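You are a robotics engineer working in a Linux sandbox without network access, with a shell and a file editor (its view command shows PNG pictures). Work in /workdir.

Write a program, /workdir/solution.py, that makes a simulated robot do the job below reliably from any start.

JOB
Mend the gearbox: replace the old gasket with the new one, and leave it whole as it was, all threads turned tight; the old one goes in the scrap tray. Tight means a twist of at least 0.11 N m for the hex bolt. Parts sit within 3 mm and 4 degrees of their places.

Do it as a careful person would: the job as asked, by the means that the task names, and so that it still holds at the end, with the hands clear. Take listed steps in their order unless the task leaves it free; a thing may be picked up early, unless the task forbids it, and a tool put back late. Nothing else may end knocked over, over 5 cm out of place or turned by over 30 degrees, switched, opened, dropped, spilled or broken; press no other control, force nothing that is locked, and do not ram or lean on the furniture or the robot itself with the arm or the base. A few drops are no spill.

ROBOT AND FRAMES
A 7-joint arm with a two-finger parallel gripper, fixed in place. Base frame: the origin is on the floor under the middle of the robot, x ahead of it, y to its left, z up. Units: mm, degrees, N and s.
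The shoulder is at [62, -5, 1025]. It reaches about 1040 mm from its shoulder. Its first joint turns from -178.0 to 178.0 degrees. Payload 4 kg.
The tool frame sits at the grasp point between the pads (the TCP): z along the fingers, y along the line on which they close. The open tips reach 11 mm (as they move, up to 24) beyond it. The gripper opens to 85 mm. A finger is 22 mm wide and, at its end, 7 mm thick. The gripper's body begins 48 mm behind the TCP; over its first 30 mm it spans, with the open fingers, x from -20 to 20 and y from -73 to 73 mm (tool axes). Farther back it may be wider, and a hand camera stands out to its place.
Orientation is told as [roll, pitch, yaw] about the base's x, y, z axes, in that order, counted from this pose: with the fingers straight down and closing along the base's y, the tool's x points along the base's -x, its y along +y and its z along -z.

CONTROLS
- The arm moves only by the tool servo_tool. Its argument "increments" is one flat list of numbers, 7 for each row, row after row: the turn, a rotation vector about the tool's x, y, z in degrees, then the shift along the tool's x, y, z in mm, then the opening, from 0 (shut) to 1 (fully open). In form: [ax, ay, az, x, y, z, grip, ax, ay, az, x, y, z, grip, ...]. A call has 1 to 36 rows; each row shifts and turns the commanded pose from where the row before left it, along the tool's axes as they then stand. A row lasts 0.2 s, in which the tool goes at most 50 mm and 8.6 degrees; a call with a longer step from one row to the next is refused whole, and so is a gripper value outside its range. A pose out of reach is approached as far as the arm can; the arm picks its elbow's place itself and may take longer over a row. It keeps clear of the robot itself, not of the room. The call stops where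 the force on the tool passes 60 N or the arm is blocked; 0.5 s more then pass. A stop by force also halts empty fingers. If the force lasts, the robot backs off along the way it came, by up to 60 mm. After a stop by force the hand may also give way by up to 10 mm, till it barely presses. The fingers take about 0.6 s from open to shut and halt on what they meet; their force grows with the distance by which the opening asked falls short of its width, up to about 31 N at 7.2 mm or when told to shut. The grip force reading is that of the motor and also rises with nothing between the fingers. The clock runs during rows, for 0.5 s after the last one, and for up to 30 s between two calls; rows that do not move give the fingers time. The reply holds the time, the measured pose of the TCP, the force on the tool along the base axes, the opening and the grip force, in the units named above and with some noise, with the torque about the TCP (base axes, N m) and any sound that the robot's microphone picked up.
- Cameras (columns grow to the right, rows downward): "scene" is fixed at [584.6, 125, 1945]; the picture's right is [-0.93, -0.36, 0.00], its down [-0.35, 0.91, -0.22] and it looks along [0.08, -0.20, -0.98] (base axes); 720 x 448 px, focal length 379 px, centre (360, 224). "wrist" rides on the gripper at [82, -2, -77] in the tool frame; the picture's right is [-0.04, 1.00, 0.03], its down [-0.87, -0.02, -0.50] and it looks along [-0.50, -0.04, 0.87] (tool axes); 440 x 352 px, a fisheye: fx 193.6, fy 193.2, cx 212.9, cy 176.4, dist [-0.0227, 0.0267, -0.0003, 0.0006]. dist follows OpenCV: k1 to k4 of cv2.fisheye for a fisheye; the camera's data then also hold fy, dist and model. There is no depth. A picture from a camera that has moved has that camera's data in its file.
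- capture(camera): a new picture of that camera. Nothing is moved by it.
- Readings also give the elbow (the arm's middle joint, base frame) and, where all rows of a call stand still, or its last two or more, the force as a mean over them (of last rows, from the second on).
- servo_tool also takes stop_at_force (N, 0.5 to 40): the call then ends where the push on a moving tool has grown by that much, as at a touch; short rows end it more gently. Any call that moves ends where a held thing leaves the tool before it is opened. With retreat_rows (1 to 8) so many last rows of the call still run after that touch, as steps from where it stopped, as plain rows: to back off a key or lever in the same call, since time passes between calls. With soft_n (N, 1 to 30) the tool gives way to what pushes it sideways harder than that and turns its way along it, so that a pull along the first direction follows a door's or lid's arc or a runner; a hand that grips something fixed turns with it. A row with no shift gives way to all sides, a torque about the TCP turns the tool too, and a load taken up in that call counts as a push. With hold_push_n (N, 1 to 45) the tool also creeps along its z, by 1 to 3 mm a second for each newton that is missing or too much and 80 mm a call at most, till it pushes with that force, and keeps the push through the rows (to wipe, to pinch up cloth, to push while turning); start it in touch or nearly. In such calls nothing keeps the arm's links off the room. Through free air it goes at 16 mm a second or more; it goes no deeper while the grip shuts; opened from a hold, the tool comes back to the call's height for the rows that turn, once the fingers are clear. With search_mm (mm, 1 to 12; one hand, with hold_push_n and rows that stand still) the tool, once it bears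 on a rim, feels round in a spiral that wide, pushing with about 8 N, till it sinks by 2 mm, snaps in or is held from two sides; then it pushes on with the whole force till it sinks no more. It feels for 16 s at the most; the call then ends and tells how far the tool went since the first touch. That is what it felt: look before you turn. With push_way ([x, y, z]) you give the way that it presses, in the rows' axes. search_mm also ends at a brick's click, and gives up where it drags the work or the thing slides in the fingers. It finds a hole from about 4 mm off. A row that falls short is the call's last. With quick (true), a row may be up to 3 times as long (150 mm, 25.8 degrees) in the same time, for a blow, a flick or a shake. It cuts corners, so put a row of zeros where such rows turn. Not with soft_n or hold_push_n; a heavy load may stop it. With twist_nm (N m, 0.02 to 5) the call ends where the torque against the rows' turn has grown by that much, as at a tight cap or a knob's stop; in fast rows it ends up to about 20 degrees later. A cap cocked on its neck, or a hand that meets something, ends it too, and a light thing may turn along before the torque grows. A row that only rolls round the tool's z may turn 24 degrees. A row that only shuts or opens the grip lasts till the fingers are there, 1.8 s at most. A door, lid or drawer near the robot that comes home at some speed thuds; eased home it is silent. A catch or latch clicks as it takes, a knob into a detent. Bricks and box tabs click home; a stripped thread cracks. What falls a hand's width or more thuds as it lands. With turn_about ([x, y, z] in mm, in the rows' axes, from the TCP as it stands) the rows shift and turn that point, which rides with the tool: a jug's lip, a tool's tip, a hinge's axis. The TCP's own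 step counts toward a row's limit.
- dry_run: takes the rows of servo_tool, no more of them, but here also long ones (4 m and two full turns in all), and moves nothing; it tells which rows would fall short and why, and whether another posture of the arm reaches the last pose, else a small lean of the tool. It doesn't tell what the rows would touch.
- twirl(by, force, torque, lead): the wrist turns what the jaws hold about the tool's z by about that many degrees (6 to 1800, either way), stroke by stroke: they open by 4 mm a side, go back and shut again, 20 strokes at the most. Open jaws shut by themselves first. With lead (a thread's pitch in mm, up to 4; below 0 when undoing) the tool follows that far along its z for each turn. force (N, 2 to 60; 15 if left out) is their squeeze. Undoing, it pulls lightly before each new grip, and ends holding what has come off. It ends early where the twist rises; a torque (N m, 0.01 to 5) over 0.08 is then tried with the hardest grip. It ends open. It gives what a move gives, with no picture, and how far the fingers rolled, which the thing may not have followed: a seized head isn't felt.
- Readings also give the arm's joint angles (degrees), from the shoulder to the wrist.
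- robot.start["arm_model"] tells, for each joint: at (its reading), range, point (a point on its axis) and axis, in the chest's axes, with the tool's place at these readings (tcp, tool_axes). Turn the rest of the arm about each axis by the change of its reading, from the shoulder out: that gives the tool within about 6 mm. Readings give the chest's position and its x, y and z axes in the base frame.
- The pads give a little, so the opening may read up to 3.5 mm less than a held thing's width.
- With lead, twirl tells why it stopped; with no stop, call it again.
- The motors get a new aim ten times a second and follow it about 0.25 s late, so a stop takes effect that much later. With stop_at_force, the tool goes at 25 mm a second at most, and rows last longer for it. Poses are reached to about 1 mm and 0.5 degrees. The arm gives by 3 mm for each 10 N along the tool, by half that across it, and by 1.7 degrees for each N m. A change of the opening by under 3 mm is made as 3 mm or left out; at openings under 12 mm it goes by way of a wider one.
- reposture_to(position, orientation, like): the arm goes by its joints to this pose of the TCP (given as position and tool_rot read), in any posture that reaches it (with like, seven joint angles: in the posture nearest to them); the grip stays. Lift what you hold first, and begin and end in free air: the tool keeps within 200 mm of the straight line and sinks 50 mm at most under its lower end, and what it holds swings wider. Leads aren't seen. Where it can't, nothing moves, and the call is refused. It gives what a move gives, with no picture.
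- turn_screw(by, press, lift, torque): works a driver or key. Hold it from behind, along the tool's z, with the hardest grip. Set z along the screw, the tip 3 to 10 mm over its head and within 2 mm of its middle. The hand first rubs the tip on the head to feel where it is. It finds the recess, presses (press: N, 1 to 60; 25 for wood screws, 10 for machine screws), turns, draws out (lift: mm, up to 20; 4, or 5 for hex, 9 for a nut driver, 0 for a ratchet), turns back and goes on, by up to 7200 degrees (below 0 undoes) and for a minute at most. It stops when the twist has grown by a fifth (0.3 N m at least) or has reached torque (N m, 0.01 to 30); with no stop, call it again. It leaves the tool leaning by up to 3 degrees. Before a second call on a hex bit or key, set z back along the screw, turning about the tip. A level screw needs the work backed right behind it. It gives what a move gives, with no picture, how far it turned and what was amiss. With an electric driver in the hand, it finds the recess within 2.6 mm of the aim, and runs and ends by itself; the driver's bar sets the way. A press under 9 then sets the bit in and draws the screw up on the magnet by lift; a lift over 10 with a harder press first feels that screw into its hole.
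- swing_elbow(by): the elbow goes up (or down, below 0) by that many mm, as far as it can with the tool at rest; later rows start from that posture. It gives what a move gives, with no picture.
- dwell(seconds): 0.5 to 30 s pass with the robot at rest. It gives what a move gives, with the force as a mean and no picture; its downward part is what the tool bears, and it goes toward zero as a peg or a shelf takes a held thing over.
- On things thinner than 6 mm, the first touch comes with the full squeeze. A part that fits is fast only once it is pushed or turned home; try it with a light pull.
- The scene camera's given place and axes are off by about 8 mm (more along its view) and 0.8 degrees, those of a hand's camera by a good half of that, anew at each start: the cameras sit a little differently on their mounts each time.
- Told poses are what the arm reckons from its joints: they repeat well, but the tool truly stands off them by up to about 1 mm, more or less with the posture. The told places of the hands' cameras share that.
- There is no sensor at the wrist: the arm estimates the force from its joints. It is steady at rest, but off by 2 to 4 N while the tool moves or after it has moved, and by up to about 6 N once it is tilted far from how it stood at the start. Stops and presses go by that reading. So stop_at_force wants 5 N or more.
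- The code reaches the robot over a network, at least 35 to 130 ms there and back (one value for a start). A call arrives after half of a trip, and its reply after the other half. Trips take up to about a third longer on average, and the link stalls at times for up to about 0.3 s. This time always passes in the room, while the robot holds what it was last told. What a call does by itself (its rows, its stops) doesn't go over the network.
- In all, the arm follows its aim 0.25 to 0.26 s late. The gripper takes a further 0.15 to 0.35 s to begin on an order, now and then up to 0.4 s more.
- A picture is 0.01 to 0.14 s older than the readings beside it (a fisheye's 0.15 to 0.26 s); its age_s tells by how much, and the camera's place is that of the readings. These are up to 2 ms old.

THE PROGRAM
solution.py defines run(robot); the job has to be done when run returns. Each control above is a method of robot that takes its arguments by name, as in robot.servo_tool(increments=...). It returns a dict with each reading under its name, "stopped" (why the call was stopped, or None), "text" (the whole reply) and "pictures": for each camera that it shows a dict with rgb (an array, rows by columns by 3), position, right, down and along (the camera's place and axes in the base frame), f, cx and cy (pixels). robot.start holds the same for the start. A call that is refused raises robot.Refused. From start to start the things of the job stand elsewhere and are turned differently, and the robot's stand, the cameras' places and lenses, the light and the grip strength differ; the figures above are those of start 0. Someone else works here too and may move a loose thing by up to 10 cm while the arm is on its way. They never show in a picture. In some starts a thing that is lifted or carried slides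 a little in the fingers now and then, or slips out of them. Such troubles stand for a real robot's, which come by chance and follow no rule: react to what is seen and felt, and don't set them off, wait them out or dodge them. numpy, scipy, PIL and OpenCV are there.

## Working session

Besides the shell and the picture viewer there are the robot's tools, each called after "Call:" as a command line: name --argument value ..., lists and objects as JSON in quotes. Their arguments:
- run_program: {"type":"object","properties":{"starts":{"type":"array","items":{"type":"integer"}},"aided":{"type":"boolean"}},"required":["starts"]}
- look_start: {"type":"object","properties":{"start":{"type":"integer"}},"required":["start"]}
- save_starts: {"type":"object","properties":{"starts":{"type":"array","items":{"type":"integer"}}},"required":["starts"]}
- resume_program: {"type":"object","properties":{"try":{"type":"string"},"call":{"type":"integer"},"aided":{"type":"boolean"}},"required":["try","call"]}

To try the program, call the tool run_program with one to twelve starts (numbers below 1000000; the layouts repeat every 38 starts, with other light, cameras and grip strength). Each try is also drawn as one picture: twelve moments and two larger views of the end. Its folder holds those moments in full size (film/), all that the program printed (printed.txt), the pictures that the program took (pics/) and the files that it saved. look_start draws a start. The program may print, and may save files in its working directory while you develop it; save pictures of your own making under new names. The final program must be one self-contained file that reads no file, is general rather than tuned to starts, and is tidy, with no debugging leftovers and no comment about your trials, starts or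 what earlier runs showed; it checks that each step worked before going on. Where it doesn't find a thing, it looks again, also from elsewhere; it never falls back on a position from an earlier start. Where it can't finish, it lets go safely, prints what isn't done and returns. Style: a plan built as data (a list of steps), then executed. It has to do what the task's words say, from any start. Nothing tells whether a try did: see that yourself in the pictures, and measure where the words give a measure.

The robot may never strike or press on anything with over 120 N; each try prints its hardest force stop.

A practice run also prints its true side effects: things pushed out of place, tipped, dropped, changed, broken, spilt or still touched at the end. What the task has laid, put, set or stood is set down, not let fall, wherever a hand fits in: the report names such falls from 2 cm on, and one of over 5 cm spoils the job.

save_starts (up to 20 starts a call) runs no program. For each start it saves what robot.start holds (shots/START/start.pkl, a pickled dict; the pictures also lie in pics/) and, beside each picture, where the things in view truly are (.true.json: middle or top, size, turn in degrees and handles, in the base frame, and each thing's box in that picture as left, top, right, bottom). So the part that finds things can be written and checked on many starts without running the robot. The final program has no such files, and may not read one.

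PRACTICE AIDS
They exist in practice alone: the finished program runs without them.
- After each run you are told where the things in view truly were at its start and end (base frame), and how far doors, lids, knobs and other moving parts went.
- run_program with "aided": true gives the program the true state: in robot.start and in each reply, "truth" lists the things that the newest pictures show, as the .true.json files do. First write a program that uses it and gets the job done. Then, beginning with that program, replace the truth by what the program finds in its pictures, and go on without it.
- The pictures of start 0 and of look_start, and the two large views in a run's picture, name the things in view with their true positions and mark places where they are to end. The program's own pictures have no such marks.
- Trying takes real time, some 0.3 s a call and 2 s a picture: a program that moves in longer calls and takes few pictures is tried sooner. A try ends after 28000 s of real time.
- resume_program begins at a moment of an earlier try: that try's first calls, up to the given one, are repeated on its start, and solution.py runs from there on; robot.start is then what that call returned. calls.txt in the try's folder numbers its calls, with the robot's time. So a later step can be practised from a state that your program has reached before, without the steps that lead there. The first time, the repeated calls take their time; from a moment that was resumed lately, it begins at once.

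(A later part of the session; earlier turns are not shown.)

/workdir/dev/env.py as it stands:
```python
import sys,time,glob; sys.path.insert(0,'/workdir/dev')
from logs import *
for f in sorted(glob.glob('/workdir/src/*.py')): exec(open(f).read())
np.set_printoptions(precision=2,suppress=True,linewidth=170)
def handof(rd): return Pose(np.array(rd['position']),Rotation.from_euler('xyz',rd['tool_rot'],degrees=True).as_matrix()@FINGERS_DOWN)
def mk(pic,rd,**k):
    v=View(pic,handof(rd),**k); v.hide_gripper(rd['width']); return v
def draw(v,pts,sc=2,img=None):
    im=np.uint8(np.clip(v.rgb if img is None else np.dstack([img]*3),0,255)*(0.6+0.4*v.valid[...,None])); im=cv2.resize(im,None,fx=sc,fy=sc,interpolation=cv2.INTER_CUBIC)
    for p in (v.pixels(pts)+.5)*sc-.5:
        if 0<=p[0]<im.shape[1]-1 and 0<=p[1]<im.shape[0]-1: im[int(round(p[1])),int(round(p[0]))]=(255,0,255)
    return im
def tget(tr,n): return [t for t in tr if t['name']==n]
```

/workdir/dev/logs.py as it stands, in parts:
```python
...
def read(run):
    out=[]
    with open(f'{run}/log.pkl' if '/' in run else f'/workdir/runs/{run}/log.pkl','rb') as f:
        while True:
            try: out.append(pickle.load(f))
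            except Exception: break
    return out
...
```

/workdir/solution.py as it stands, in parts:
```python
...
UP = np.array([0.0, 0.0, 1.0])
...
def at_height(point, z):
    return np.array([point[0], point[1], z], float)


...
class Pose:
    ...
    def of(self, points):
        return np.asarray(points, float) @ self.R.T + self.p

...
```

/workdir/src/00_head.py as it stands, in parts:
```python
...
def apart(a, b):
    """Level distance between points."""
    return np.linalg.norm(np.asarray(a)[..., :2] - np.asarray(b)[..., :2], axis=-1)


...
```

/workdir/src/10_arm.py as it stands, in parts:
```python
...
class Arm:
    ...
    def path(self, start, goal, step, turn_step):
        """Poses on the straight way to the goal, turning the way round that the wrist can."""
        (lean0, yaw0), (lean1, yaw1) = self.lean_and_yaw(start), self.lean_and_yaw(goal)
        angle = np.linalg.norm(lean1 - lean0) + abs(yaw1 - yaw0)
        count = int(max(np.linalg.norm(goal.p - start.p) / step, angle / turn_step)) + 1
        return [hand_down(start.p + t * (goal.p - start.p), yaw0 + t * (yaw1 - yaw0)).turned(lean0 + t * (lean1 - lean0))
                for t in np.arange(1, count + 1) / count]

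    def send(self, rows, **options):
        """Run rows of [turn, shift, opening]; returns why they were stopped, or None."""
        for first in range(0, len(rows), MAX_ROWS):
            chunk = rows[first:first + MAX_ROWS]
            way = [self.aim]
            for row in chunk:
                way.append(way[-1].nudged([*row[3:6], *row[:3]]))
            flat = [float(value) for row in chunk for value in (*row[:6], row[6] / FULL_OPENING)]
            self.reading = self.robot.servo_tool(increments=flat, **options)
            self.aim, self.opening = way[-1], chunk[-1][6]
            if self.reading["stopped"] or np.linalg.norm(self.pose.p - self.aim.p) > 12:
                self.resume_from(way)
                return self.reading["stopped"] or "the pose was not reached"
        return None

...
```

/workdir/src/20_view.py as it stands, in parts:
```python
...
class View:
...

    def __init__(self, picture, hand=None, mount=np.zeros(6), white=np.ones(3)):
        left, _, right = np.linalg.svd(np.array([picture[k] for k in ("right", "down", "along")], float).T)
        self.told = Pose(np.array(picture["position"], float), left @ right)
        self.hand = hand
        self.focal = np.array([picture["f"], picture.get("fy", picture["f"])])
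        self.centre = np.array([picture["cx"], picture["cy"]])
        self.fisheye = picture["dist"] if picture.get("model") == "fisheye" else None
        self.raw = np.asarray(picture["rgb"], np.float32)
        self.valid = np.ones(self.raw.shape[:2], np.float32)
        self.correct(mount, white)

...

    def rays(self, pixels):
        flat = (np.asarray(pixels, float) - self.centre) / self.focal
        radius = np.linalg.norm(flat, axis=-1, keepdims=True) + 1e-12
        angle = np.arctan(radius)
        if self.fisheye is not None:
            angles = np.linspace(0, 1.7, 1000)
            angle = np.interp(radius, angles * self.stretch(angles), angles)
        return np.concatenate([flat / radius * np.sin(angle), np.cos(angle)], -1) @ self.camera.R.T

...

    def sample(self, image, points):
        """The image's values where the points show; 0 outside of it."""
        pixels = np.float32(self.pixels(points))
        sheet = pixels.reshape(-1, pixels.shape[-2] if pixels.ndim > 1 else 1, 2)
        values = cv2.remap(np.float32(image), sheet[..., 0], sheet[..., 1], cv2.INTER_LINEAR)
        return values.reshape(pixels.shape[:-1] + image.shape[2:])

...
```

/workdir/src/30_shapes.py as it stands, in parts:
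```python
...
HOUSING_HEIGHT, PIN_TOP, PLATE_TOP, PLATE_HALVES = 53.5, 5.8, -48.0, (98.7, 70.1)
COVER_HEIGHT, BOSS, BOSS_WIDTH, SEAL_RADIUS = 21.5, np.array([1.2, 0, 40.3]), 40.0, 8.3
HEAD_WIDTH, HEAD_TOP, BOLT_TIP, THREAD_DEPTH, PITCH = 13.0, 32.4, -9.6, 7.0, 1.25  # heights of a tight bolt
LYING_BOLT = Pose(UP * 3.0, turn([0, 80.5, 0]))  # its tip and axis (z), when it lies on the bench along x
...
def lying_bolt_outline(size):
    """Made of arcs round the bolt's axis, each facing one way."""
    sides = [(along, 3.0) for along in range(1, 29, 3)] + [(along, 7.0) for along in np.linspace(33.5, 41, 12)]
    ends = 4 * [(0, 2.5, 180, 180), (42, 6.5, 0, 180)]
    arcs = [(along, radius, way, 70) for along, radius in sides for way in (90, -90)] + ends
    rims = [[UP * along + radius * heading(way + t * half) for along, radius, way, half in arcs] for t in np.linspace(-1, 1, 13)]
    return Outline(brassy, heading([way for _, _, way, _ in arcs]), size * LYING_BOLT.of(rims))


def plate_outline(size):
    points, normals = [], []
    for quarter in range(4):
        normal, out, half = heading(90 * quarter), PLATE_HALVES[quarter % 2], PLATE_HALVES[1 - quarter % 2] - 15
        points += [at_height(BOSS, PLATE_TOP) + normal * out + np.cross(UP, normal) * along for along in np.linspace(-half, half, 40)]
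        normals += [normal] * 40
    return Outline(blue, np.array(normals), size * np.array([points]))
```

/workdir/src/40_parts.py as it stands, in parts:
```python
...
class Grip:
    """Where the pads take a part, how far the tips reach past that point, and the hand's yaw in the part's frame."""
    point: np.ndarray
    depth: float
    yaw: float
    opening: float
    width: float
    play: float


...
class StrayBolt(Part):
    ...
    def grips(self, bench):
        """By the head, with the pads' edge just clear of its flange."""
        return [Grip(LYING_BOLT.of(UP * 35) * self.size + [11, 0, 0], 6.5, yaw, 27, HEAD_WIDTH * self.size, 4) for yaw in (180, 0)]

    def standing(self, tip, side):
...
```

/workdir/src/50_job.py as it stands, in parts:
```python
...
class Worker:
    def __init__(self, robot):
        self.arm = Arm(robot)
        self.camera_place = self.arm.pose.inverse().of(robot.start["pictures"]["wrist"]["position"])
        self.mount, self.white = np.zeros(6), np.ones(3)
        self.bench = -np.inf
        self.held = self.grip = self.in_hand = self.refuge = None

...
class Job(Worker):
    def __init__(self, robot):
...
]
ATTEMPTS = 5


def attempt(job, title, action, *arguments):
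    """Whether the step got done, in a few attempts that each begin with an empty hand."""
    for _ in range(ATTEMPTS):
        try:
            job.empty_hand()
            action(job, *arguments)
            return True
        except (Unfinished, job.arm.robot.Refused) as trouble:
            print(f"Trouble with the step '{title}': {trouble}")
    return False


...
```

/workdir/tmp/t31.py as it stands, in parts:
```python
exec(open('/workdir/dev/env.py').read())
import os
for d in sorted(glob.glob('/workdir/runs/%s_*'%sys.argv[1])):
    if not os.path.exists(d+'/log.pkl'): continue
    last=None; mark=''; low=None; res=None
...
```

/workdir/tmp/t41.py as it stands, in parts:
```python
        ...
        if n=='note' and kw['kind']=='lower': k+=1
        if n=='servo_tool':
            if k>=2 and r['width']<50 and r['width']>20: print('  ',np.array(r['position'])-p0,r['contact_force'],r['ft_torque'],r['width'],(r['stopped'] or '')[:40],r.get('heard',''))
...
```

Call:
run_program --starts '[80,81,82,83,84,85,86,87,88,89,90,91]' --aided true

```text
start 80: the program ran to its end; ended at 1370 s after 407 calls; force stops 0; side effects: none; picture: runs/070_start80/film.png
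truly, at the start (base frame, mm): new gasket middle [671.0, 261.0, 818.0], turned -61.0 degrees; side cover middle [620.0, -60.0, 877.0], turned -95.0 degrees; hex bolt middle [666.0, 2.0, 871.0], turned 11.0 degrees; hex bolt middle [579.0, 10.0, 871.0], turned 168.0 degrees; hex bolt middle [649.0, -118.0, 869.0], turned -95.0 degrees; hex bolt middle [573.0, -111.0, 870.0], turned -37.0 degrees; old gasket middle [607.0, -59.0, 855.0], turned -95.0 degrees; scrap top [602.0, -292.0, 803.0], turned -109.0 degrees; bolt block middle [612.0, 119.0, 815.0], turned -129.0 degrees
truly, at the end (base frame, mm): new gasket middle [607.0, -59.0, 855.0], turned -95.0 degrees; side cover middle [620.0, -60.0, 877.0], turned -95.0 degrees; hex bolt middle [666.0, 2.0, 869.0], turned -126.0 degrees; hex bolt middle [579.0, 10.0, 869.0], turned 34.0 degrees; hex bolt middle [649.0, -118.0, 869.0], turned 114.0 degrees; hex bolt middle [573.0, -111.0, 869.0], turned 163.0 degrees; old gasket middle [602.0, -292.0, 804.0], turned -109.0 degrees; scrap top [602.0, -292.0, 803.0], turned -109.0 degrees; bolt block middle [612.0, 119.0, 815.0], turned -129.0 degrees; scrap tray middle [602.0, -292.0, 814.0], turned -109.0 degrees
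truly, parts that move: choke lever turns from 0 (shut) to 45 (open) degrees: -0 at the start, -0 to -0 on the way, -0 at the end; fuel tap turns from 0 (shut) to 60 (open) degrees: 0.1 at the start, 0.1 to 0.1 on the way, 0.1 at the end; throttle lever turns from 0 (shut) to 30 (open) degrees: 0 at the start, 0 to 0 on the way, 0 at the end; ignition switch turns from 0 (shut) to 90 (open) degrees: 0 at the start, 0 to 0 on the way, 0 at the end
Trouble with the step 'take the cover off': the cover slipped out of the fingers
Trouble with the step 'take the cover off': the cover does not come away
The gearbox is mended.

start 81: the program ran to its end; ended at 1063 s after 327 calls; force stops 0; side effects: none; picture: runs/070_start81/film.png
truly, at the start (base frame, mm): new gasket middle [586.0, 222.0, 808.0], turned -121.0 degrees; side cover middle [547.0, -79.0, 866.0], turned -86.0 degrees; hex bolt middle [581.0, -13.0, 859.0], turned 118.0 degrees; hex bolt middle [498.0, -19.0, 859.0], turned 29.0 degrees; hex bolt middle [511.0, -134.0, 860.0], turned 46.0 degrees; old gasket middle [535.0, -80.0, 846.0], turned -86.0 degrees; scrap top [571.0, -303.0, 796.0], turned -97.0 degrees; bolt block middle [574.0, 59.0, 808.0], turned -91.0 degrees
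truly, at the end (base frame, mm): new gasket middle [535.0, -80.0, 846.0], turned -86.0 degrees; side cover middle [547.0, -79.0, 866.0], turned -86.0 degrees; hex bolt middle [581.0, -13.0, 859.0], turned -70.0 degrees; hex bolt middle [498.0, -19.0, 859.0], turned -142.0 degrees; hex bolt middle [584.0, -129.0, 859.0], turned 86.0 degrees; hex bolt middle [511.0, -134.0, 859.0], turned 78.0 degrees; old gasket middle [567.0, -303.0, 797.0], turned -97.0 degrees; scrap top [571.0, -303.0, 796.0], turned -97.0 degrees; bolt block middle [574.0, 59.0, 808.0], turned -91.0 degrees; gasket rest middle [588.0, 226.0, 800.0], turned -104.0 degrees; scrap tray middle [571.0, -303.0, 806.0], turned -97.0 degrees
truly, parts that move: choke lever turns from 0 (shut) to 45 (open) degrees: -0 at the start, -0 to -0 on the way, -0 at the end; fuel tap turns from 0 (shut) to 60 (open) degrees: 0.1 at the start, 0.1 to 0.1 on the way, 0.1 at the end; throttle lever turns from 0 (shut) to 30 (open) degrees: 0 at the start, 0 to 0 on the way, 0 at the end; ignition switch turns from 0 (shut) to 90 (open) degrees: 0 at the start, 0 to 0 on the way, 0 at the end
The gearbox is mended.

start 82: the program ran to its end; ended at 1279 s after 324 calls; force stops 0; side effects: none; picture: runs/070_start82/film.png
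truly, at the start (base frame, mm): new gasket middle [651.0, 311.0, 827.0], turned 56.0 degrees; side cover middle [595.0, -38.0, 883.0], turned -87.0 degrees; hex bolt middle [629.0, 27.0, 878.0], turned -95.0 degrees; hex bolt middle [547.0, 22.0, 875.0], turned -87.0 degrees; hex bolt middle [631.0, -88.0, 876.0], turned -108.0 degrees; hex bolt middle [558.0, -92.0, 878.0], turned -117.0 degrees; old gasket middle [583.0, -38.0, 862.0], turned -87.0 degrees; scrap top [686.0, -264.0, 813.0], turned -96.0 degrees; bolt block middle [568.0, 91.0, 828.0], turned -101.0 degrees
truly, at the end (base frame, mm): new gasket middle [583.0, -38.0, 862.0], turned -87.0 degrees; side cover middle [594.0, -38.0, 883.0], turned -87.0 degrees; hex bolt middle [629.0, 27.0, 875.0], turned 159.0 degrees; hex bolt middle [547.0, 22.0, 875.0], turned 179.0 degrees; hex bolt middle [631.0, -88.0, 875.0], turned -180.0 degrees; hex bolt middle [558.0, -92.0, 875.0], turned -160.0 degrees; old gasket middle [681.0, -264.0, 814.0], turned -95.0 degrees; scrap top [686.0, -264.0, 813.0], turned -96.0 degrees; bolt block middle [568.0, 91.0, 828.0], turned -101.0 degrees
truly, parts that move: choke lever turns from 0 (shut) to 45 (open) degrees: -0 at the start, -0 to -0 on the way, -0 at the end; fuel tap turns from 0 (shut) to 60 (open) degrees: 0.1 at the start, 0.1 to 0.1 on the way, 0.1 at the end; throttle lever turns from 0 (shut) to 30 (open) degrees: 0 at the start, 0 to 0 on the way, 0 at the end; starter lever turns from 0 (shut) to 90 (open) degrees: -0 at the start, -0 to -0 on the way, -0 at the end
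The gearbox is mended.

start 83: the program ran to its end; ended at 1247 s after 330 calls; force stops 0; side effects: none; picture: runs/070_start83/film.png
truly, at the start (base frame, mm): new gasket middle [710.0, 326.0, 809.0], turned -97.0 degrees; side cover middle [674.0, 1.0, 866.0], turned -94.0 degrees; hex bolt middle [718.0, 63.0, 858.0], turned -94.0 degrees; hex bolt middle [634.0, 68.0, 858.0], turned -94.0 degrees; hex bolt middle [705.0, -55.0, 859.0], turned 88.0 degrees; hex bolt middle [631.0, -50.0, 859.0], turned -94.0 degrees; old gasket middle [663.0, 2.0, 845.0], turned -94.0 degrees; scrap top [746.0, -235.0, 795.0], turned -50.0 degrees
truly, at the end (base frame, mm): new gasket middle [663.0, 2.0, 845.0], turned -94.0 degrees; side cover middle [674.0, 1.0, 866.0], turned -94.0 degrees; hex bolt middle [718.0, 63.0, 859.0], turned 115.0 degrees; hex bolt middle [634.0, 68.0, 859.0], turned 34.0 degrees; hex bolt middle [705.0, -55.0, 859.0], turned -154.0 degrees; hex bolt middle [631.0, -50.0, 859.0], turned -11.0 degrees; old gasket middle [743.0, -235.0, 795.0], turned -50.0 degrees; scrap top [746.0, -235.0, 795.0], turned -50.0 degrees; bolt block middle [731.0, 157.0, 806.0], turned -110.0 degrees
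truly, parts that move: fuel tap turns from 0 (shut) to 60 (open) degrees: 0.1 at the start, 0.1 to 0.1 on the way, 0.1 at the end; choke lever turns from 0 (shut) to 45 (open) degrees: -0 at the start, -0 to -0 on the way, -0 at the end; throttle lever turns from 0 (shut) to 30 (open) degrees: 0 at the start, 0 to 0 on the way, 0 at the end; ignition switch turns from 0 (shut) to 90 (open) degrees: 0 at the start, 0 to 0 on the way, 0 at the end
Trouble with the step 'lay the new gasket on the housing': the new gasket slipped out of the fingers
The gearbox is mended.

start 84: the program ran to its end; ended at 1387 s after 365 calls; force stops 0; side effects: none; picture: runs/070_start84/film.png
truly, at the start (base frame, mm): new gasket middle [579.0, 310.0, 814.0], turned 131.0 degrees; side cover middle [546.0, -44.0, 872.0], turned -89.0 degrees; hex bolt middle [583.0, 20.0, 865.0], turned -169.0 degrees; hex bolt middle [500.0, 19.0, 866.0], turned 145.0 degrees; hex bolt middle [580.0, -97.0, 865.0], turned -89.0 degrees; hex bolt middle [507.0, -98.0, 866.0], turned -31.0 degrees; old gasket middle [534.0, -44.0, 852.0], turned -89.0 degrees; scrap top [585.0, -270.0, 802.0], turned -93.0 degrees; bolt block middle [581.0, 131.0, 813.0], turned -96.0 degrees; scrap tray middle [585.0, -270.0, 812.0], turned -93.0 degrees
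truly, at the end (base frame, mm): new gasket middle [534.0, -44.0, 851.0], turned -89.0 degrees; side cover middle [546.0, -44.0, 872.0], turned -89.0 degrees; hex bolt middle [583.0, 20.0, 865.0], turned 10.0 degrees; hex bolt middle [500.0, 19.0, 865.0], turned -31.0 degrees; hex bolt middle [580.0, -97.0, 865.0], turned 103.0 degrees; hex bolt middle [507.0, -98.0, 865.0], turned 171.0 degrees; old gasket middle [582.0, -271.0, 802.0], turned -92.0 degrees; scrap top [585.0, -270.0, 802.0], turned -93.0 degrees; bolt block middle [581.0, 131.0, 813.0], turned -96.0 degrees; scrap tray middle [585.0, -270.0, 812.0], turned -93.0 degrees; gasket rest middle [578.0, 291.0, 805.0], turned -46.0 degrees
truly, parts that move: choke lever turns from 0 (shut) to 45 (open) degrees: -0 at the start, -0 to -0 on the way, -0 at the end; fuel tap turns from 0 (shut) to 60 (open) degrees: 0.1 at the start, 0.1 to 0.1 on the way, 0.1 at the end; throttle lever turns from 0 (shut) to 30 (open) degrees: 0 at the start, 0 to 0 on the way, 0 at the end; ignition switch turns from 0 (shut) to 90 (open) degrees: 0 at the start, 0 to 0 on the way, 0 at the end
The gearbox is mended.

start 85: the program ran to its end; ended at 1105 s after 333 calls; force stops 0; side effects: none; picture: runs/070_start85/film.png
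truly, at the start (base frame, mm): new gasket middle [618.0, 184.0, 824.0], turned 123.0 degrees; side cover middle [563.0, -135.0, 884.0], turned -91.0 degrees; hex bolt middle [603.0, -71.0, 877.0], turned -151.0 degrees; hex bolt middle [519.0, -70.0, 876.0], turned -91.0 degrees; hex bolt middle [596.0, -189.0, 878.0], turned -17.0 degrees; hex bolt middle [522.0, -188.0, 878.0], turned -10.0 degrees; old gasket middle [551.0, -134.0, 863.0], turned -91.0 degrees; scrap top [591.0, -381.0, 813.0], turned -99.0 degrees; bolt block middle [541.0, -11.0, 826.0], turned 89.0 degrees
truly, at the end (base frame, mm): new gasket middle [552.0, -134.0, 863.0], turned -91.0 degrees; side cover middle [564.0, -134.0, 884.0], turned -91.0 degrees; hex bolt middle [603.0, -71.0, 876.0], turned -12.0 degrees; hex bolt middle [519.0, -70.0, 876.0], turned 27.0 degrees; hex bolt middle [596.0, -189.0, 876.0], turned -173.0 degrees; hex bolt middle [522.0, -188.0, 876.0], turned 148.0 degrees; old gasket middle [591.0, -380.0, 813.0], turned -99.0 degrees; scrap top [591.0, -381.0, 813.0], turned -99.0 degrees; bolt block middle [541.0, -11.0, 826.0], turned 89.0 degrees; gasket rest middle [622.0, 182.0, 816.0], turned -88.0 degrees
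truly, parts that move: throttle lever turns from 0 (shut) to 30 (open) degrees: 0 at the start, 0 to 0 on the way, 0 at the end; choke lever turns from 0 (shut) to 45 (open) degrees: -0 at the start, -0 to -0 on the way, -0 at the end; fuel tap turns from 0 (shut) to 60 (open) degrees: 0.1 at the start, 0.1 to 0.1 on the way, 0.1 at the end; ignition switch turns from 0 (shut) to 90 (open) degrees: 0 at the start, 0 to 0 on the way, 0 at the end
The gearbox is mended.

start 86: the program ran to its end; ended at 1068 s after 314 calls; force stops 0; side effects: none; picture: runs/070_start86/film.png
truly, at the start (base frame, mm): new gasket middle [557.0, 354.0, 808.0], turned -55.0 degrees; side cover middle [612.0, 15.0, 868.0], turned -84.0 degrees; hex bolt middle [645.0, 84.0, 861.0], turned 112.0 degrees; hex bolt middle [560.0, 75.0, 862.0], turned 88.0 degrees; hex bolt middle [651.0, -35.0, 861.0], turned -80.0 degrees; hex bolt middle [576.0, -42.0, 860.0], turned -84.0 degrees; old gasket middle [600.0, 14.0, 847.0], turned -84.0 degrees; scrap top [673.0, -203.0, 796.0], turned -77.0 degrees
truly, at the end (base frame, mm): new gasket middle [600.0, 15.0, 847.0], turned -85.0 degrees; side cover middle [612.0, 15.0, 868.0], turned -84.0 degrees; hex bolt middle [645.0, 84.0, 860.0], turned -153.0 degrees; hex bolt middle [560.0, 75.0, 860.0], turned -135.0 degrees; hex bolt middle [651.0, -35.0, 860.0], turned 29.0 degrees; hex bolt middle [576.0, -42.0, 860.0], turned 27.0 degrees; old gasket middle [667.0, -203.0, 797.0], turned -77.0 degrees; scrap top [673.0, -203.0, 796.0], turned -77.0 degrees; bolt block middle [612.0, 200.0, 807.0], turned -31.0 degrees; scrap tray middle [673.0, -203.0, 807.0], turned -77.0 degrees
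truly, parts that move: choke lever turns from 0 (shut) to 45 (open) degrees: -0 at the start, -0 to -0 on the way, -0 at the end; fuel tap turns from 0 (shut) to 60 (open) degrees: 0.1 at the start, 0.1 to 0.1 on the way, 0.1 at the end; throttle lever turns from 0 (shut) to 30 (open) degrees: 0 at the start, 0 to 0 on the way, 0 at the end; ignition switch turns from 0 (shut) to 90 (open) degrees: 0 at the start, 0 to 0 on the way, 0 at the end
The gearbox is mended.

start 87: the program ran to its end; ended at 1233 s after 332 calls; force stops 0; side effects: none; picture: runs/070_start87/film.png
truly, at the start (base frame, mm): new gasket middle [719.0, 204.0, 808.0], turned -133.0 degrees; side cover middle [667.0, -149.0, 864.0], turned -92.0 degrees; hex bolt middle [699.0, -203.0, 858.0], turned 11.0 degrees; hex bolt middle [627.0, -200.0, 858.0], turned 89.0 degrees; old gasket middle [656.0, -149.0, 843.0], turned -92.0 degrees; scrap top [712.0, -383.0, 794.0], turned -72.0 degrees; scrap tray middle [712.0, -383.0, 805.0], turned -72.0 degrees
truly, at the end (base frame, mm): new gasket middle [656.0, -148.0, 843.0], turned -92.0 degrees; side cover middle [668.0, -149.0, 864.0], turned -92.0 degrees; hex bolt middle [707.0, -88.0, 856.0], turned -164.0 degrees; hex bolt middle [625.0, -85.0, 856.0], turned -63.0 degrees; hex bolt middle [699.0, -203.0, 856.0], turned -54.0 degrees; hex bolt middle [627.0, -200.0, 856.0], turned 13.0 degrees; old gasket middle [706.0, -384.0, 795.0], turned -72.0 degrees; scrap top [712.0, -383.0, 794.0], turned -72.0 degrees; bolt block middle [639.0, 35.0, 806.0], turned -68.0 degrees
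truly, parts that move: fuel tap turns from 0 (shut) to 60 (open) degrees: 0.1 at the start, 0.1 to 0.1 on the way, 0.1 at the end; choke lever turns from 0 (shut) to 45 (open) degrees: -0 at the start, -0 to -0 on the way, -0 at the end; throttle lever turns from 0 (shut) to 30 (open) degrees: 0 at the start, 0 to 0 on the way, 0 at the end; ignition switch turns from 0 (shut) to 90 (open) degrees: 0 at the start, 0 to 0 on the way, 0 at the end
The gearbox is mended.

start 88: the program ran to its end; ended at 1117 s after 313 calls; force stops 0; side effects: none; picture: runs/070_start88/film.png
truly, at the start (base frame, mm): new gasket middle [722.0, 204.0, 817.0], turned -94.0 degrees; side cover middle [709.0, -84.0, 874.0], turned -88.0 degrees; hex bolt middle [746.0, -20.0, 866.0], turned -88.0 degrees; hex bolt middle [662.0, -22.0, 866.0], turned -88.0 degrees; hex bolt middle [744.0, -136.0, 867.0], turned 3.0 degrees; hex bolt middle [670.0, -138.0, 866.0], turned -88.0 degrees; old gasket middle [697.0, -85.0, 853.0], turned -88.0 degrees; scrap top [745.0, -319.0, 803.0], turned -79.0 degrees
truly, at the end (base frame, mm): new gasket middle [697.0, -84.0, 853.0], turned -88.0 degrees; side cover middle [709.0, -85.0, 874.0], turned -88.0 degrees; hex bolt middle [746.0, -20.0, 866.0], turned -5.0 degrees; hex bolt middle [662.0, -22.0, 866.0], turned 42.0 degrees; hex bolt middle [744.0, -136.0, 866.0], turned 166.0 degrees; hex bolt middle [670.0, -138.0, 866.0], turned 45.0 degrees; old gasket middle [739.0, -320.0, 804.0], turned -79.0 degrees; scrap top [745.0, -319.0, 803.0], turned -79.0 degrees; bolt block middle [685.0, 41.0, 813.0], turned -89.0 degrees
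truly, parts that move: fuel tap turns from 0 (shut) to 60 (open) degrees: 0.1 at the start, 0.1 to 0.1 on the way, 0.1 at the end; choke lever turns from 0 (shut) to 45 (open) degrees: -0 at the start, -0 to -0 on the way, -0 at the end; throttle lever turns from 0 (shut) to 30 (open) degrees: 0 at the start, 0 to 0 on the way, 0 at the end; ignition switch turns from 0 (shut) to 90 (open) degrees: 0 at the start, 0 to 0 on the way, 0 at the end
The gearbox is mended.

start 89: the program ran to its end; ended at 1233 s after 334 calls; force stops 0; side effects: none; picture: runs/070_start89/film.png
truly, at the start (base frame, mm): new gasket middle [613.0, 198.0, 812.0], turned -92.0 degrees; side cover middle [564.0, -99.0, 868.0], turned -91.0 degrees; hex bolt middle [604.0, -37.0, 862.0], turned 17.0 degrees; hex bolt middle [521.0, -35.0, 861.0], turned -150.0 degrees; hex bolt middle [596.0, -152.0, 861.0], turned -146.0 degrees; hex bolt middle [524.0, -150.0, 861.0], turned 39.0 degrees; old gasket middle [553.0, -98.0, 847.0], turned -91.0 degrees; scrap top [552.0, -351.0, 798.0], turned -100.0 degrees; scrap tray middle [552.0, -351.0, 810.0], turned -100.0 degrees
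truly, at the end (base frame, mm): new gasket middle [553.0, -98.0, 847.0], turned -91.0 degrees; side cover middle [564.0, -99.0, 868.0], turned -91.0 degrees; hex bolt middle [604.0, -37.0, 860.0], turned -87.0 degrees; hex bolt middle [521.0, -35.0, 860.0], turned 154.0 degrees; hex bolt middle [596.0, -152.0, 860.0], turned -88.0 degrees; hex bolt middle [524.0, -150.0, 860.0], turned 71.0 degrees; old gasket middle [552.0, -352.0, 799.0], turned -100.0 degrees; scrap top [552.0, -351.0, 798.0], turned -100.0 degrees; bolt block middle [568.0, 35.0, 814.0], turned 78.0 degrees; gasket rest middle [620.0, 203.0, 803.0], turned -93.0 degrees
truly, parts that move: choke lever turns from 0 (shut) to 45 (open) degrees: -0 at the start, -0 to -0 on the way, -0 at the end; fuel tap turns from 0 (shut) to 60 (open) degrees: 0.1 at the start, 0.1 to 0.1 on the way, 0.1 at the end; throttle lever turns from 0 (shut) to 30 (open) degrees: 0 at the start, 0 to 0 on the way, 0 at the end; ignition switch turns from 0 (shut) to 90 (open) degrees: 0 at the start, 0 to 0 on the way, 0 at the end
The gearbox is mended.

start 90: the program ran to its end; ended at 1203 s after 315 calls; force stops 0; side effects: none; picture: runs/070_start90/film.png
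truly, at the start (base frame, mm): new gasket middle [655.0, 162.0, 821.0], turned -98.0 degrees; side cover middle [587.0, -142.0, 882.0], turned -96.0 degrees; hex bolt middle [634.0, -80.0, 874.0], turned -96.0 degrees; hex bolt middle [547.0, -71.0, 875.0], turned 128.0 degrees; hex bolt middle [616.0, -200.0, 876.0], turned -108.0 degrees; hex bolt middle [540.0, -193.0, 876.0], turned -136.0 degrees; old gasket middle [575.0, -140.0, 860.0], turned -96.0 degrees; scrap top [616.0, -380.0, 809.0], turned -77.0 degrees; bolt block middle [598.0, -2.0, 820.0], turned -96.0 degrees; scrap tray middle [616.0, -380.0, 820.0], turned -77.0 degrees
truly, at the end (base frame, mm): new gasket middle [575.0, -140.0, 860.0], turned -96.0 degrees; side cover middle [587.0, -142.0, 882.0], turned -96.0 degrees; hex bolt middle [634.0, -80.0, 874.0], turned -116.0 degrees; hex bolt middle [547.0, -71.0, 874.0], turned 89.0 degrees; hex bolt middle [616.0, -200.0, 874.0], turned -87.0 degrees; hex bolt middle [540.0, -193.0, 874.0], turned -98.0 degrees; old gasket middle [611.0, -380.0, 809.0], turned -78.0 degrees; scrap top [616.0, -380.0, 809.0], turned -77.0 degrees; bolt block middle [598.0, -2.0, 820.0], turned -96.0 degrees; gasket rest middle [661.0, 168.0, 812.0], turned -97.0 degrees
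truly, parts that move: choke lever turns from 0 (shut) to 45 (open) degrees: -0 at the start, -0 to -0 on the way, -0 at the end; fuel tap turns from 0 (shut) to 60 (open) degrees: 0.1 at the start, 0.1 to 0.1 on the way, 0.1 at the end; throttle lever turns from 0 (shut) to 30 (open) degrees: 0 at the start, 0 to 0 on the way, 0 at the end; ignition switch turns from 0 (shut) to 90 (open) degrees: 0 at the start, 0 to 0 on the way, 0 at the end
The gearbox is mended.

start 91: the program ran to its end; ended at 1203 s after 356 calls; force stops 0; side effects: none; picture: runs/070_start91/film.png
truly, at the start (base frame, mm): new gasket middle [659.0, 249.0, 816.0], turned 63.0 degrees; side cover middle [639.0, -63.0, 877.0], turned -87.0 degrees; hex bolt middle [676.0, 4.0, 869.0], turned -87.0 degrees; hex bolt middle [590.0, 0.0, 869.0], turned -87.0 degrees; hex bolt middle [676.0, -116.0, 869.0], turned 124.0 degrees; hex bolt middle [600.0, -120.0, 870.0], turned -162.0 degrees; old gasket middle [627.0, -64.0, 855.0], turned -87.0 degrees; scrap top [687.0, -301.0, 804.0], turned -80.0 degrees; bolt block middle [601.0, 102.0, 818.0], turned -108.0 degrees
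truly, at the end (base frame, mm): new gasket middle [627.0, -64.0, 855.0], turned -87.0 degrees; side cover middle [639.0, -63.0, 877.0], turned -87.0 degrees; hex bolt middle [676.0, 4.0, 869.0], turned 24.0 degrees; hex bolt middle [590.0, 0.0, 869.0], turned 23.0 degrees; hex bolt middle [676.0, -116.0, 869.0], turned -98.0 degrees; hex bolt middle [600.0, -120.0, 869.0], turned -35.0 degrees; old gasket middle [678.0, -302.0, 805.0], turned -81.0 degrees; scrap top [687.0, -301.0, 804.0], turned -80.0 degrees; bolt block middle [601.0, 102.0, 818.0], turned -108.0 degrees; gasket rest middle [638.0, 244.0, 807.0], turned -119.0 degrees
truly, parts that move: choke lever turns from 0 (shut) to 45 (open) degrees: -0 at the start, -0 to -0 on the way, -0 at the end; fuel tap turns from 0 (shut) to 60 (open) degrees: 0.1 at the start, 0.1 to 0.1 on the way, 0.1 at the end; throttle lever turns from 0 (shut) to 30 (open) degrees: 0 at the start, 0 to 0 on the way, 0 at the end; ignition switch turns from 0 (shut) to 90 (open) degrees: 0 at the start, 0 to 0 on the way, 0 at the end
The gearbox is mended.
```

```bash
cd /workdir && python3 tmp/t31.py 070; echo; cat > tmp/t42.py <<'F'
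exec(open('/workdir/dev/env.py').read())
import os,collections,re
c=collections.Counter()
for d in sorted(glob.glob('/workdir/runs/0[67][09]_*')):
    if not os.path.exists(d+'/log.pkl'): continue
    for n,kw,r in read(d):
        if n=='twirl': c[re.sub(r'\d+ (degrees|strokes?)','N',r['stopped'] or 'none')]+=1; t=r['text']
        if n not in('mark','note','start') and r.get('heard'): c['heard '+str(r['heard'])[:60]]+=1
print(c); print(t[:900])
F
python3 tmp/t42.py
```

```text
070/80 d7 off6 t0 -15 24 -1 -13 | 070/81 d6 off6 t0 5 168 | 070/82 d8 off7 t0 -15 -1 13 30 | 070/83 d7 off6 t0 0 -19 -9 -54 | 070/84 d8 off6 t0 -22 -2 31 35 | 070/85 d6 off6 t0 -1 -16 -3 -4 | 070/86 d6 off5 t0 -11 0 -3 0 | 070/87 d6 off6 t0 3 3 | 070/88 d6 off6 t0 -61 -14 4 0 | 070/89 d7 off5 t0 -107 -45 83 56 | 070/90 d7 off6 t0 -25 -51 34 1 | 070/91 d5 off6 t0 -5 -5 2 -1 | 
Counter({'the twist at the wrist rose to the torque asked for': 96, 'none': 22})
t: 1164.8
position: [590.2, 0.1, 907.2]
tool_rot: [0.2, 0.0, 143.9]
contact_force: [0.4, -0.7, -0.7]
mean force: [0.33, -0.8, -0.79]
ft_torque: [0.2, -0.13, 0.1]
width: 22.4
gripper_force: 0.0
joint angles: [2.5, 36.7, 4.4, 80.8, -2.8, 62.7, -33.8]
elbow: [312.1, 6.0, 1362.1]
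chest position: [-0.0, -0.0, 1024.8]
chest axes: [[1.0, 0.0, 0.0], [0.0, 1.0, 0.0], [0.0, 0.0, 1.0]]
fingers rolled: 213.0
strokes: 4
stopped: the twist at the wrist rose to the torque asked for
```

View /workdir/runs/070_start80/film.png

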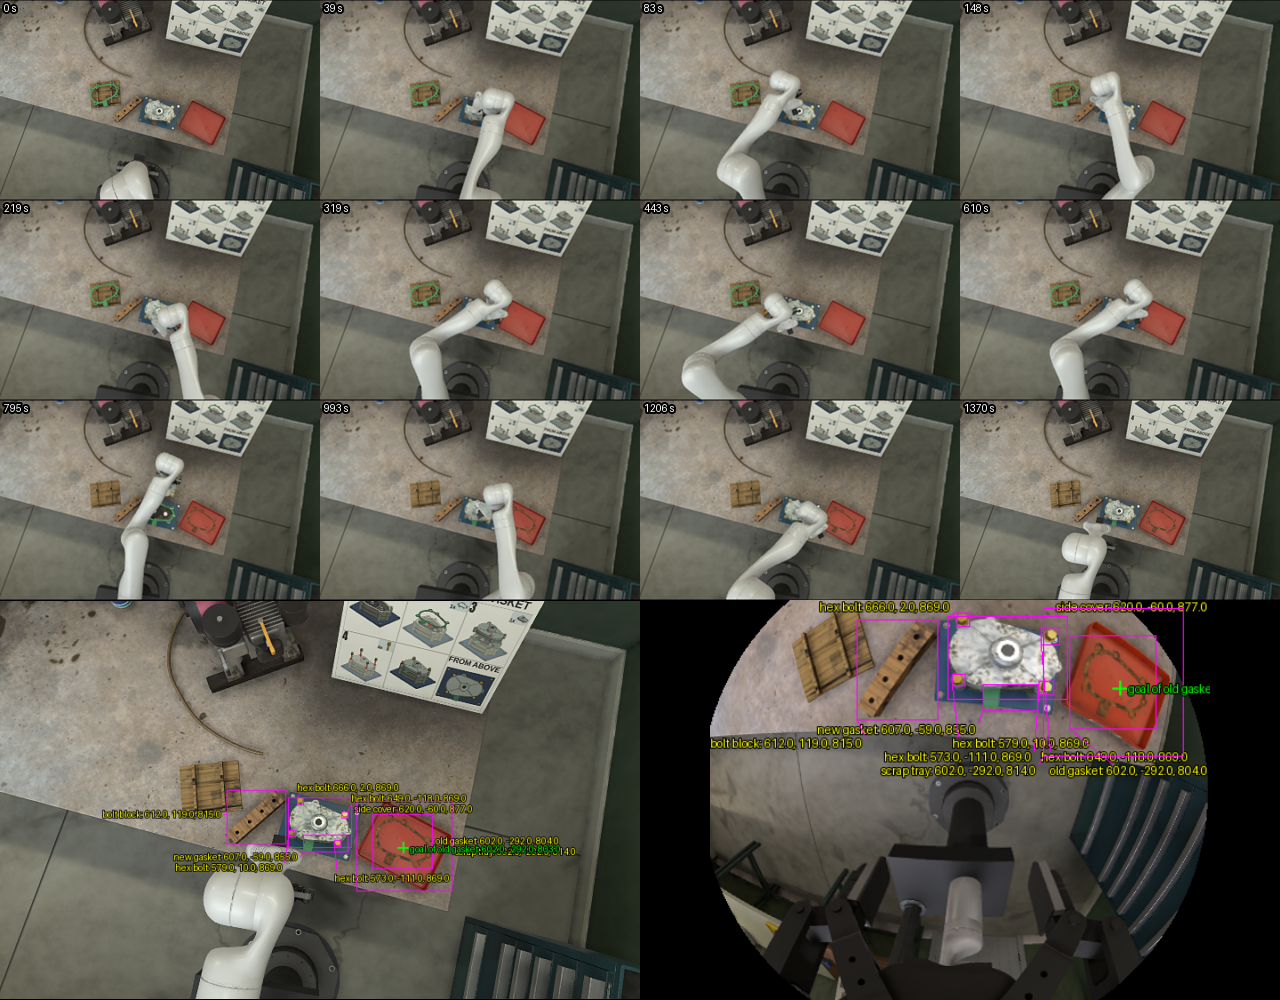

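```bash
cd /workdir && ls shots | head -50 | tr '\n' ' '; ls shots/3/pics; ls tmp | grep -i -E 'leaf|poster' ; python3 - <<'F'
import cv2,glob,numpy as np
ims=[]
for s in (0,1,2,3,4,5,6,7):
    f=glob.glob('/workdir/shots/%d/pics/*scene*.png'%s)
    if f: ims.append(cv2.resize(cv2.imread(sorted(f)[0])[:180,200:720],None,fx=1.5,fy=1.5,interpolation=cv2.INTER_CUBIC))
cv2.imwrite('/workdir/tmp/leaf_all.png',np.vstack([np.hstack(ims[i:i+2]) for i in range(0,len(ims)-1,2)]))
F
```

```text
0 1 10 11 114 12 13 14 15 16 17 18 19 2 20 21 22 23 24 25 26 27 28 29 3 30 31 32 33 34 35 36 37 38 39 4 40 5 6 7 76 77 8 9 000_scene.json
000_scene.png
000_scene.true.json
000_wrist.json
000_wrist.png
000_wrist.true.json
```

View /workdir/tmp/leaf_all.png

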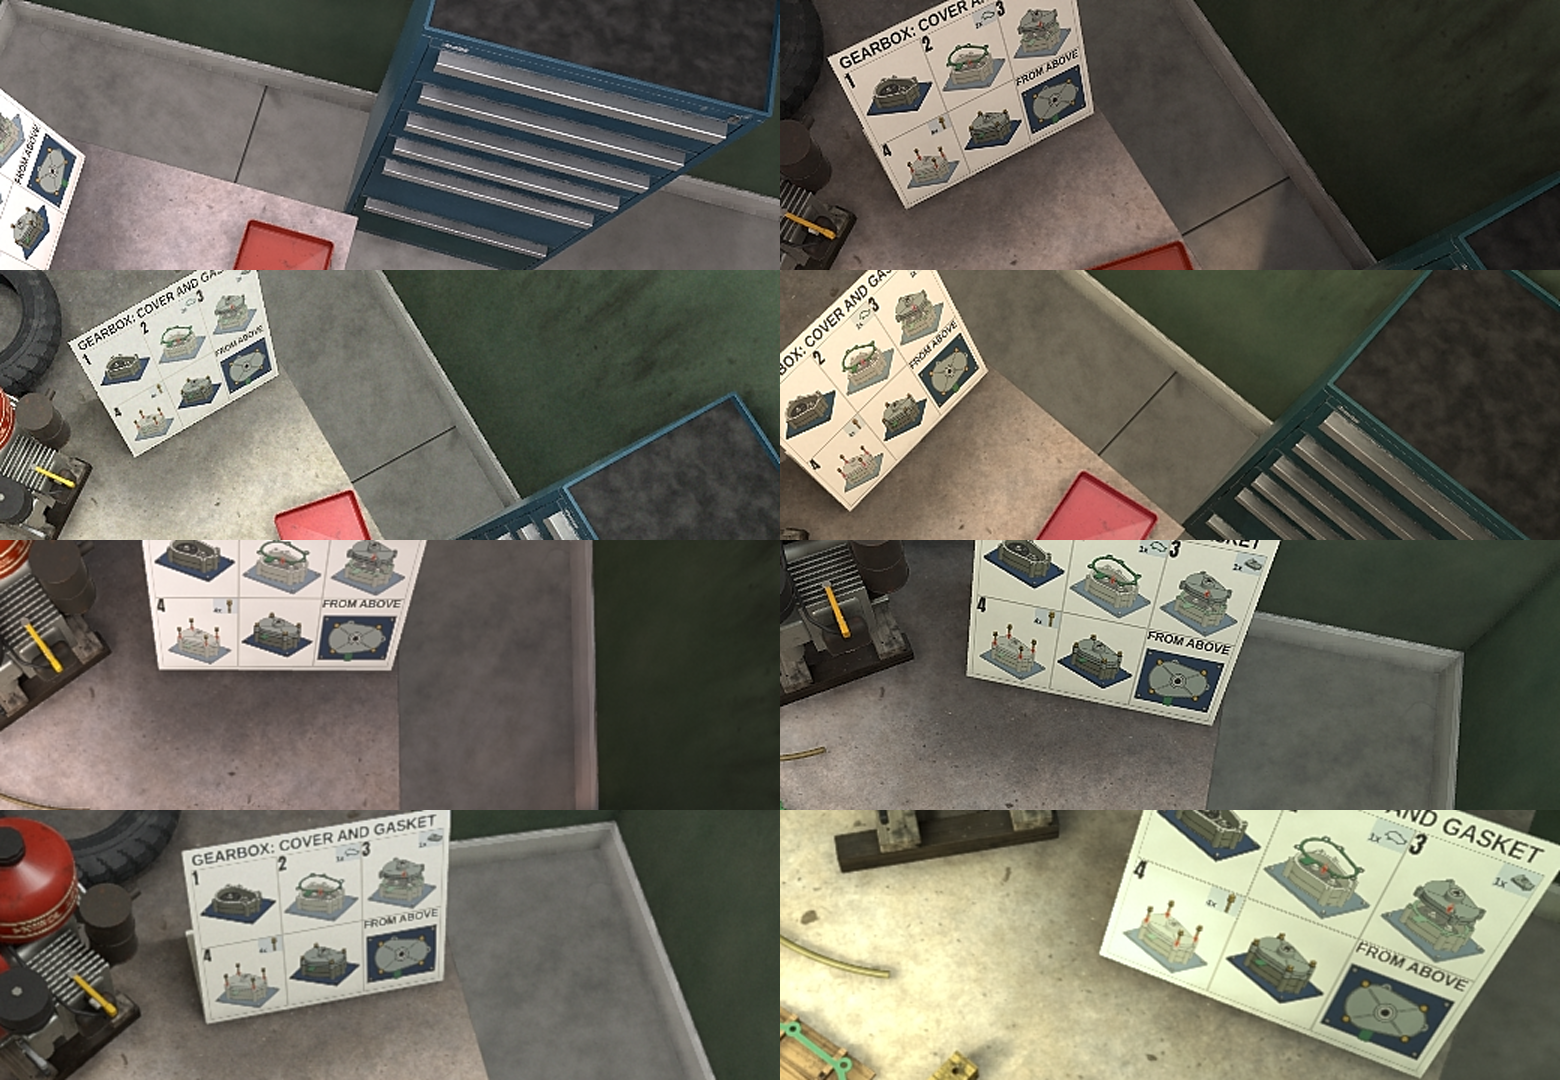

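```bash
cd /workdir && cat src/*.py > solution.py && python3 -c "import solution" && (python3 -m pyflakes solution.py 2>&1 | head); awk 'length>125{print NR": "length}' solution.py | tr '\n' ' '; echo; python3 - <<'F'
import ast,re,collections
s=open('/workdir/solution.py').read(); t=ast.parse(s)
names=set()
for n in ast.walk(t):
    if isinstance(n,(ast.FunctionDef,ast.ClassDef)): names.add(n.name)
    if isinstance(n,ast.Name) and isinstance(n.ctx,ast.Store): names.add(n.id)
    if isinstance(n,ast.Attribute) and isinstance(n.ctx,ast.Store): names.add(n.attr)
print('used once:',[n for n in names if len(re.findall(r'\b%s\b'%n,s))<2])
print(re.findall(r'.*(?:open\(|pickle|truth|print\(|start \d|trial|debug).*',s))
F
```

```text
python3.13: No module named pyflakes
625: 129 633: 134 764: 131 
used once: ['__matmul__', 'on_level', 'run']
['            print(f"Trouble with the step \'{title}\': {trouble}")', '            print("Not done: " + "; ".join(title for title, *_ in PLAN[number:-1] or [step]))', '    print("The gearbox is mended.")']
```

```bash
cd /workdir && cat > tmp/t43.py <<'F'
exec(open('/workdir/dev/env.py').read())
import os
cnt=0
for d in sorted(glob.glob('/workdir/runs/*_start*')):
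    if not os.path.exists(d+'/log.pkl') or os.path.getsize(d+'/log.pkl')<1e7: continue
    mark=''; last={}; out=[]; held=False; cnt+=1
    try:
      for n,kw,r in read(d):
        if n=='mark': mark=r; continue
        if n=='note': continue
        if n=='servo_tool' and kw['increments'][6]==0 and r['width']>3: held=True
        if 'truth' in r and r['truth']:
            for t in r['truth']:
                k=t['name']
                if k=='hex bolt' or 'centre' not in t: continue
                mover={'new gasket':'new gasket','side cover':'cover','old gasket':'old gasket'}.get(k,'@')
                if k in last and apart(t['centre'],last[k][0])>12 and not any(mover in m or (k=='old gasket' and 'cover off' in m) for m in (mark,last[k][1])): out.append((k,int(apart(t['centre'],last[k][0])),mark))
                elif k in last and apart(t['centre'],last[k][0])>12 and not held and last[k][2]==idx: out.append((k,int(apart(t['centre'],last[k][0])),mark,'free'))
            idx=r['t']
            for t in r['truth']:
                if 'centre' in t: last[t['name']]=(t['centre'],mark,idx)
            held=r['gripper_force']>5
    except Exception as e: out.append(repr(e))
    if out: print(d[14:],out[:3])
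print(cnt)
F
python3 tmp/t43.py | cut -c1-220 | tail -30
```

```text
059_start57 ["KeyError('t')"]
059_start59 ["KeyError('t')"]
059_start61 ["KeyError('t')"]
059_start62 ["KeyError('t')"]
059_start75 ["KeyError('t')"]
069_start44 ["KeyError('t')"]
069_start47 ["KeyError('t')"]
069_start48 ["KeyError('t')"]
069_start53 ["KeyError('t')"]
069_start54 ["KeyError('t')"]
069_start55 ["KeyError('t')"]
069_start56 ["KeyError('t')"]
069_start57 ["KeyError('t')"]
069_start63 ["KeyError('t')"]
069_start68 ["KeyError('t')"]
069_start78 ["KeyError('t')"]
069_start79 ["KeyError('t')"]
070_start80 ["KeyError('t')"]
070_start81 ["KeyError('t')"]
070_start82 ["KeyError('t')"]
070_start83 ["KeyError('t')"]
070_start84 ["KeyError('t')"]
070_start85 ["KeyError('t')"]
070_start86 ["KeyError('t')"]
070_start87 ["KeyError('t')"]
070_start88 ["KeyError('t')"]
070_start89 ["KeyError('t')"]
070_start90 ["KeyError('t')"]
070_start91 ["KeyError('t')"]
129
```

```bash
cd /workdir && cat > tmp/t43.py <<'F'
exec(open('/workdir/dev/env.py').read())
import os
cnt=0
for d in sorted(glob.glob('/workdir/runs/*_start*')):
    if not os.path.exists(d+'/log.pkl') or os.path.getsize(d+'/log.pkl')<1e7: continue
    mark=''; last={}; out=[]; grips=0; cnt+=1
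    for n,kw,r in read(d):
        if n=='mark': mark=r; continue
        if n=='note': continue
        if n=='servo_tool' and kw['increments'][6]==0 and 'bolt' not in mark and 'measure' not in mark: grips+=1
        for t in r.get('truth') or []:
            k=t['name']
            if k=='hex bolt' or 'centre' not in t: continue
            if k in last and apart(t['centre'],last[k][0])>12 and (last[k][1]==grips or 'gasket' not in k[3:] and 'cover' not in k): out.append((k,int(apart(t['centre'],last[k][0])),mark))
            last[k]=(t['centre'],grips)
    if out: print(d[14:],out[:3])
print(cnt)
F
python3 tmp/t43.py | cut -c1-220 | tail -30
```

```text
047_start3 [('new gasket', 30, 'drop'), ('new gasket', 26, 'again')]
047_start6 [('new gasket', 13, 'drop')]
047_start9 [('new gasket', 15, 'drop')]
129
```

```bash
cd /workdir && python3 - <<'F'
def sub(f,a,b):
    s=open(f).read(); assert s.count(a)==1,(f,a); open(f,'w').write(s.replace(a,b))
s=open('src/20_view.py').read()
a=s.index('    def rays(self, pixels):'); b=s.index('    def sample(self, image, points):')
open('src/20_view.py','w').write(s[:a]+s[b:])
sub('src/20_view.py','def __init__(self, picture, hand=None, mount=np.zeros(6), white=np.ones(3)):','def __init__(self, picture, hand, mount, white):')
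sub('src/30_shapes.py','''for along, radius, way, half in arcs] for t in np.linspace(-1, 1, 13)]''','''for along, radius, way, half in arcs]
            for t in np.linspace(-1, 1, 13)]''')
sub('src/30_shapes.py','''        points += [at_height(BOSS, PLATE_TOP) + normal * out + np.cross(UP, normal) * along for along in np.linspace(-half, half, 40)]
''','''        middle = at_height(BOSS, PLATE_TOP) + normal * out
        points += [middle + np.cross(UP, normal) * along for along in np.linspace(-half, half, 40)]
''')
sub('src/40_parts.py','''        return [Grip(LYING_BOLT.of(UP * 35) * self.size + [11, 0, 0], 6.5, yaw, 27, HEAD_WIDTH * self.size, 4) for yaw in (180, 0)]
''','''        point = LYING_BOLT.of(UP * 35) * self.size + [11, 0, 0]
        return [Grip(point, 6.5, yaw, 27, HEAD_WIDTH * self.size, 4) for yaw in (180, 0)]
''')
sub('src/40_parts.py','''    """Where the pads take a part, how far the tips reach past that point, and the hand's yaw in the part's frame."""
''','''    """Where the pads take a part, how far the tips reach past that point, and the hand's yaw in the part's frame.

    The jaws come with the opening given and have to shut on the width, give or take the play.
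    """
''')
sub('src/50_job.py','except (Unfinished, job.arm.robot.Refused) as trouble:','except (Unfinished, job.arm.robot.Refused, *FAILED_FIT) as trouble:')
sub('src/50_job.py','ATTEMPTS = 5\n','ATTEMPTS = 5\nFAILED_FIT = (ValueError, cv2.error)  # raised on a picture that shows too little to fit anything to\n')
F
cat src/*.py > solution.py && python3 -c "import solution" && grep -n -B3 -A2 '^# -----' solution.py | head -80; wc solution.py
```

```text
19-    """A step could not be done."""
20-
21-
22:# ---------------------------------------------------------------- geometry
23-
24-def turn(vector):
--
113-        return np.linalg.norm(swing(UP, self.R[:, 2]))
114-
115-
116:# ---------------------------------------------------------------- the arm
117-
118-FINGERS_DOWN = np.diag([-1.0, 1.0, -1.0])
--
294-        self.take_over(self.robot.reposture_to(position=pose.p.tolist(), orientation=angles.tolist(), like=joints))
295-
296-
297:# ---------------------------------------------------------------- pictures
298-
299-class View:
--
544-    return pose, share
545-
546-
547:# ---------------------------------------------------------------- the parts' shapes
548-# Gearbox, cover and gaskets share one frame: on the gasket's upper face, x toward the small end, the tab toward -y.
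549-# All lengths are multiplied by the size that is measured.
--
624-    return Outline(blue, np.array(normals), size * np.array([points]))
625-
626-
627:# ---------------------------------------------------------------- the loose parts
628-
629-LEVEL, UPRIGHT, ANY_WAY = (0, 1, 5), (0, 1, 2, 5), range(6)  # the axes along which a fit may move a part
--
761-        return Pose.level(tip, side + 180) @ Pose(LYING_BOLT.p * self.size, LYING_BOLT.R).inverse()
762-
763-
764:# ---------------------------------------------------------------- seeing, picking and placing
765-
766-SIGHT = unit([-0.31, -0.035, 0.95])  # in the tool's axes: the middle of what the hand camera sees past the fingers
--
955-            self.arm.jaws(HEAD_OPENING)
956-
957-
958:# ---------------------------------------------------------------- the steps of the job
959-
960-BOLTS = range(len(BOLT_HOLES))
 1335  7114 62580 solution.py
```

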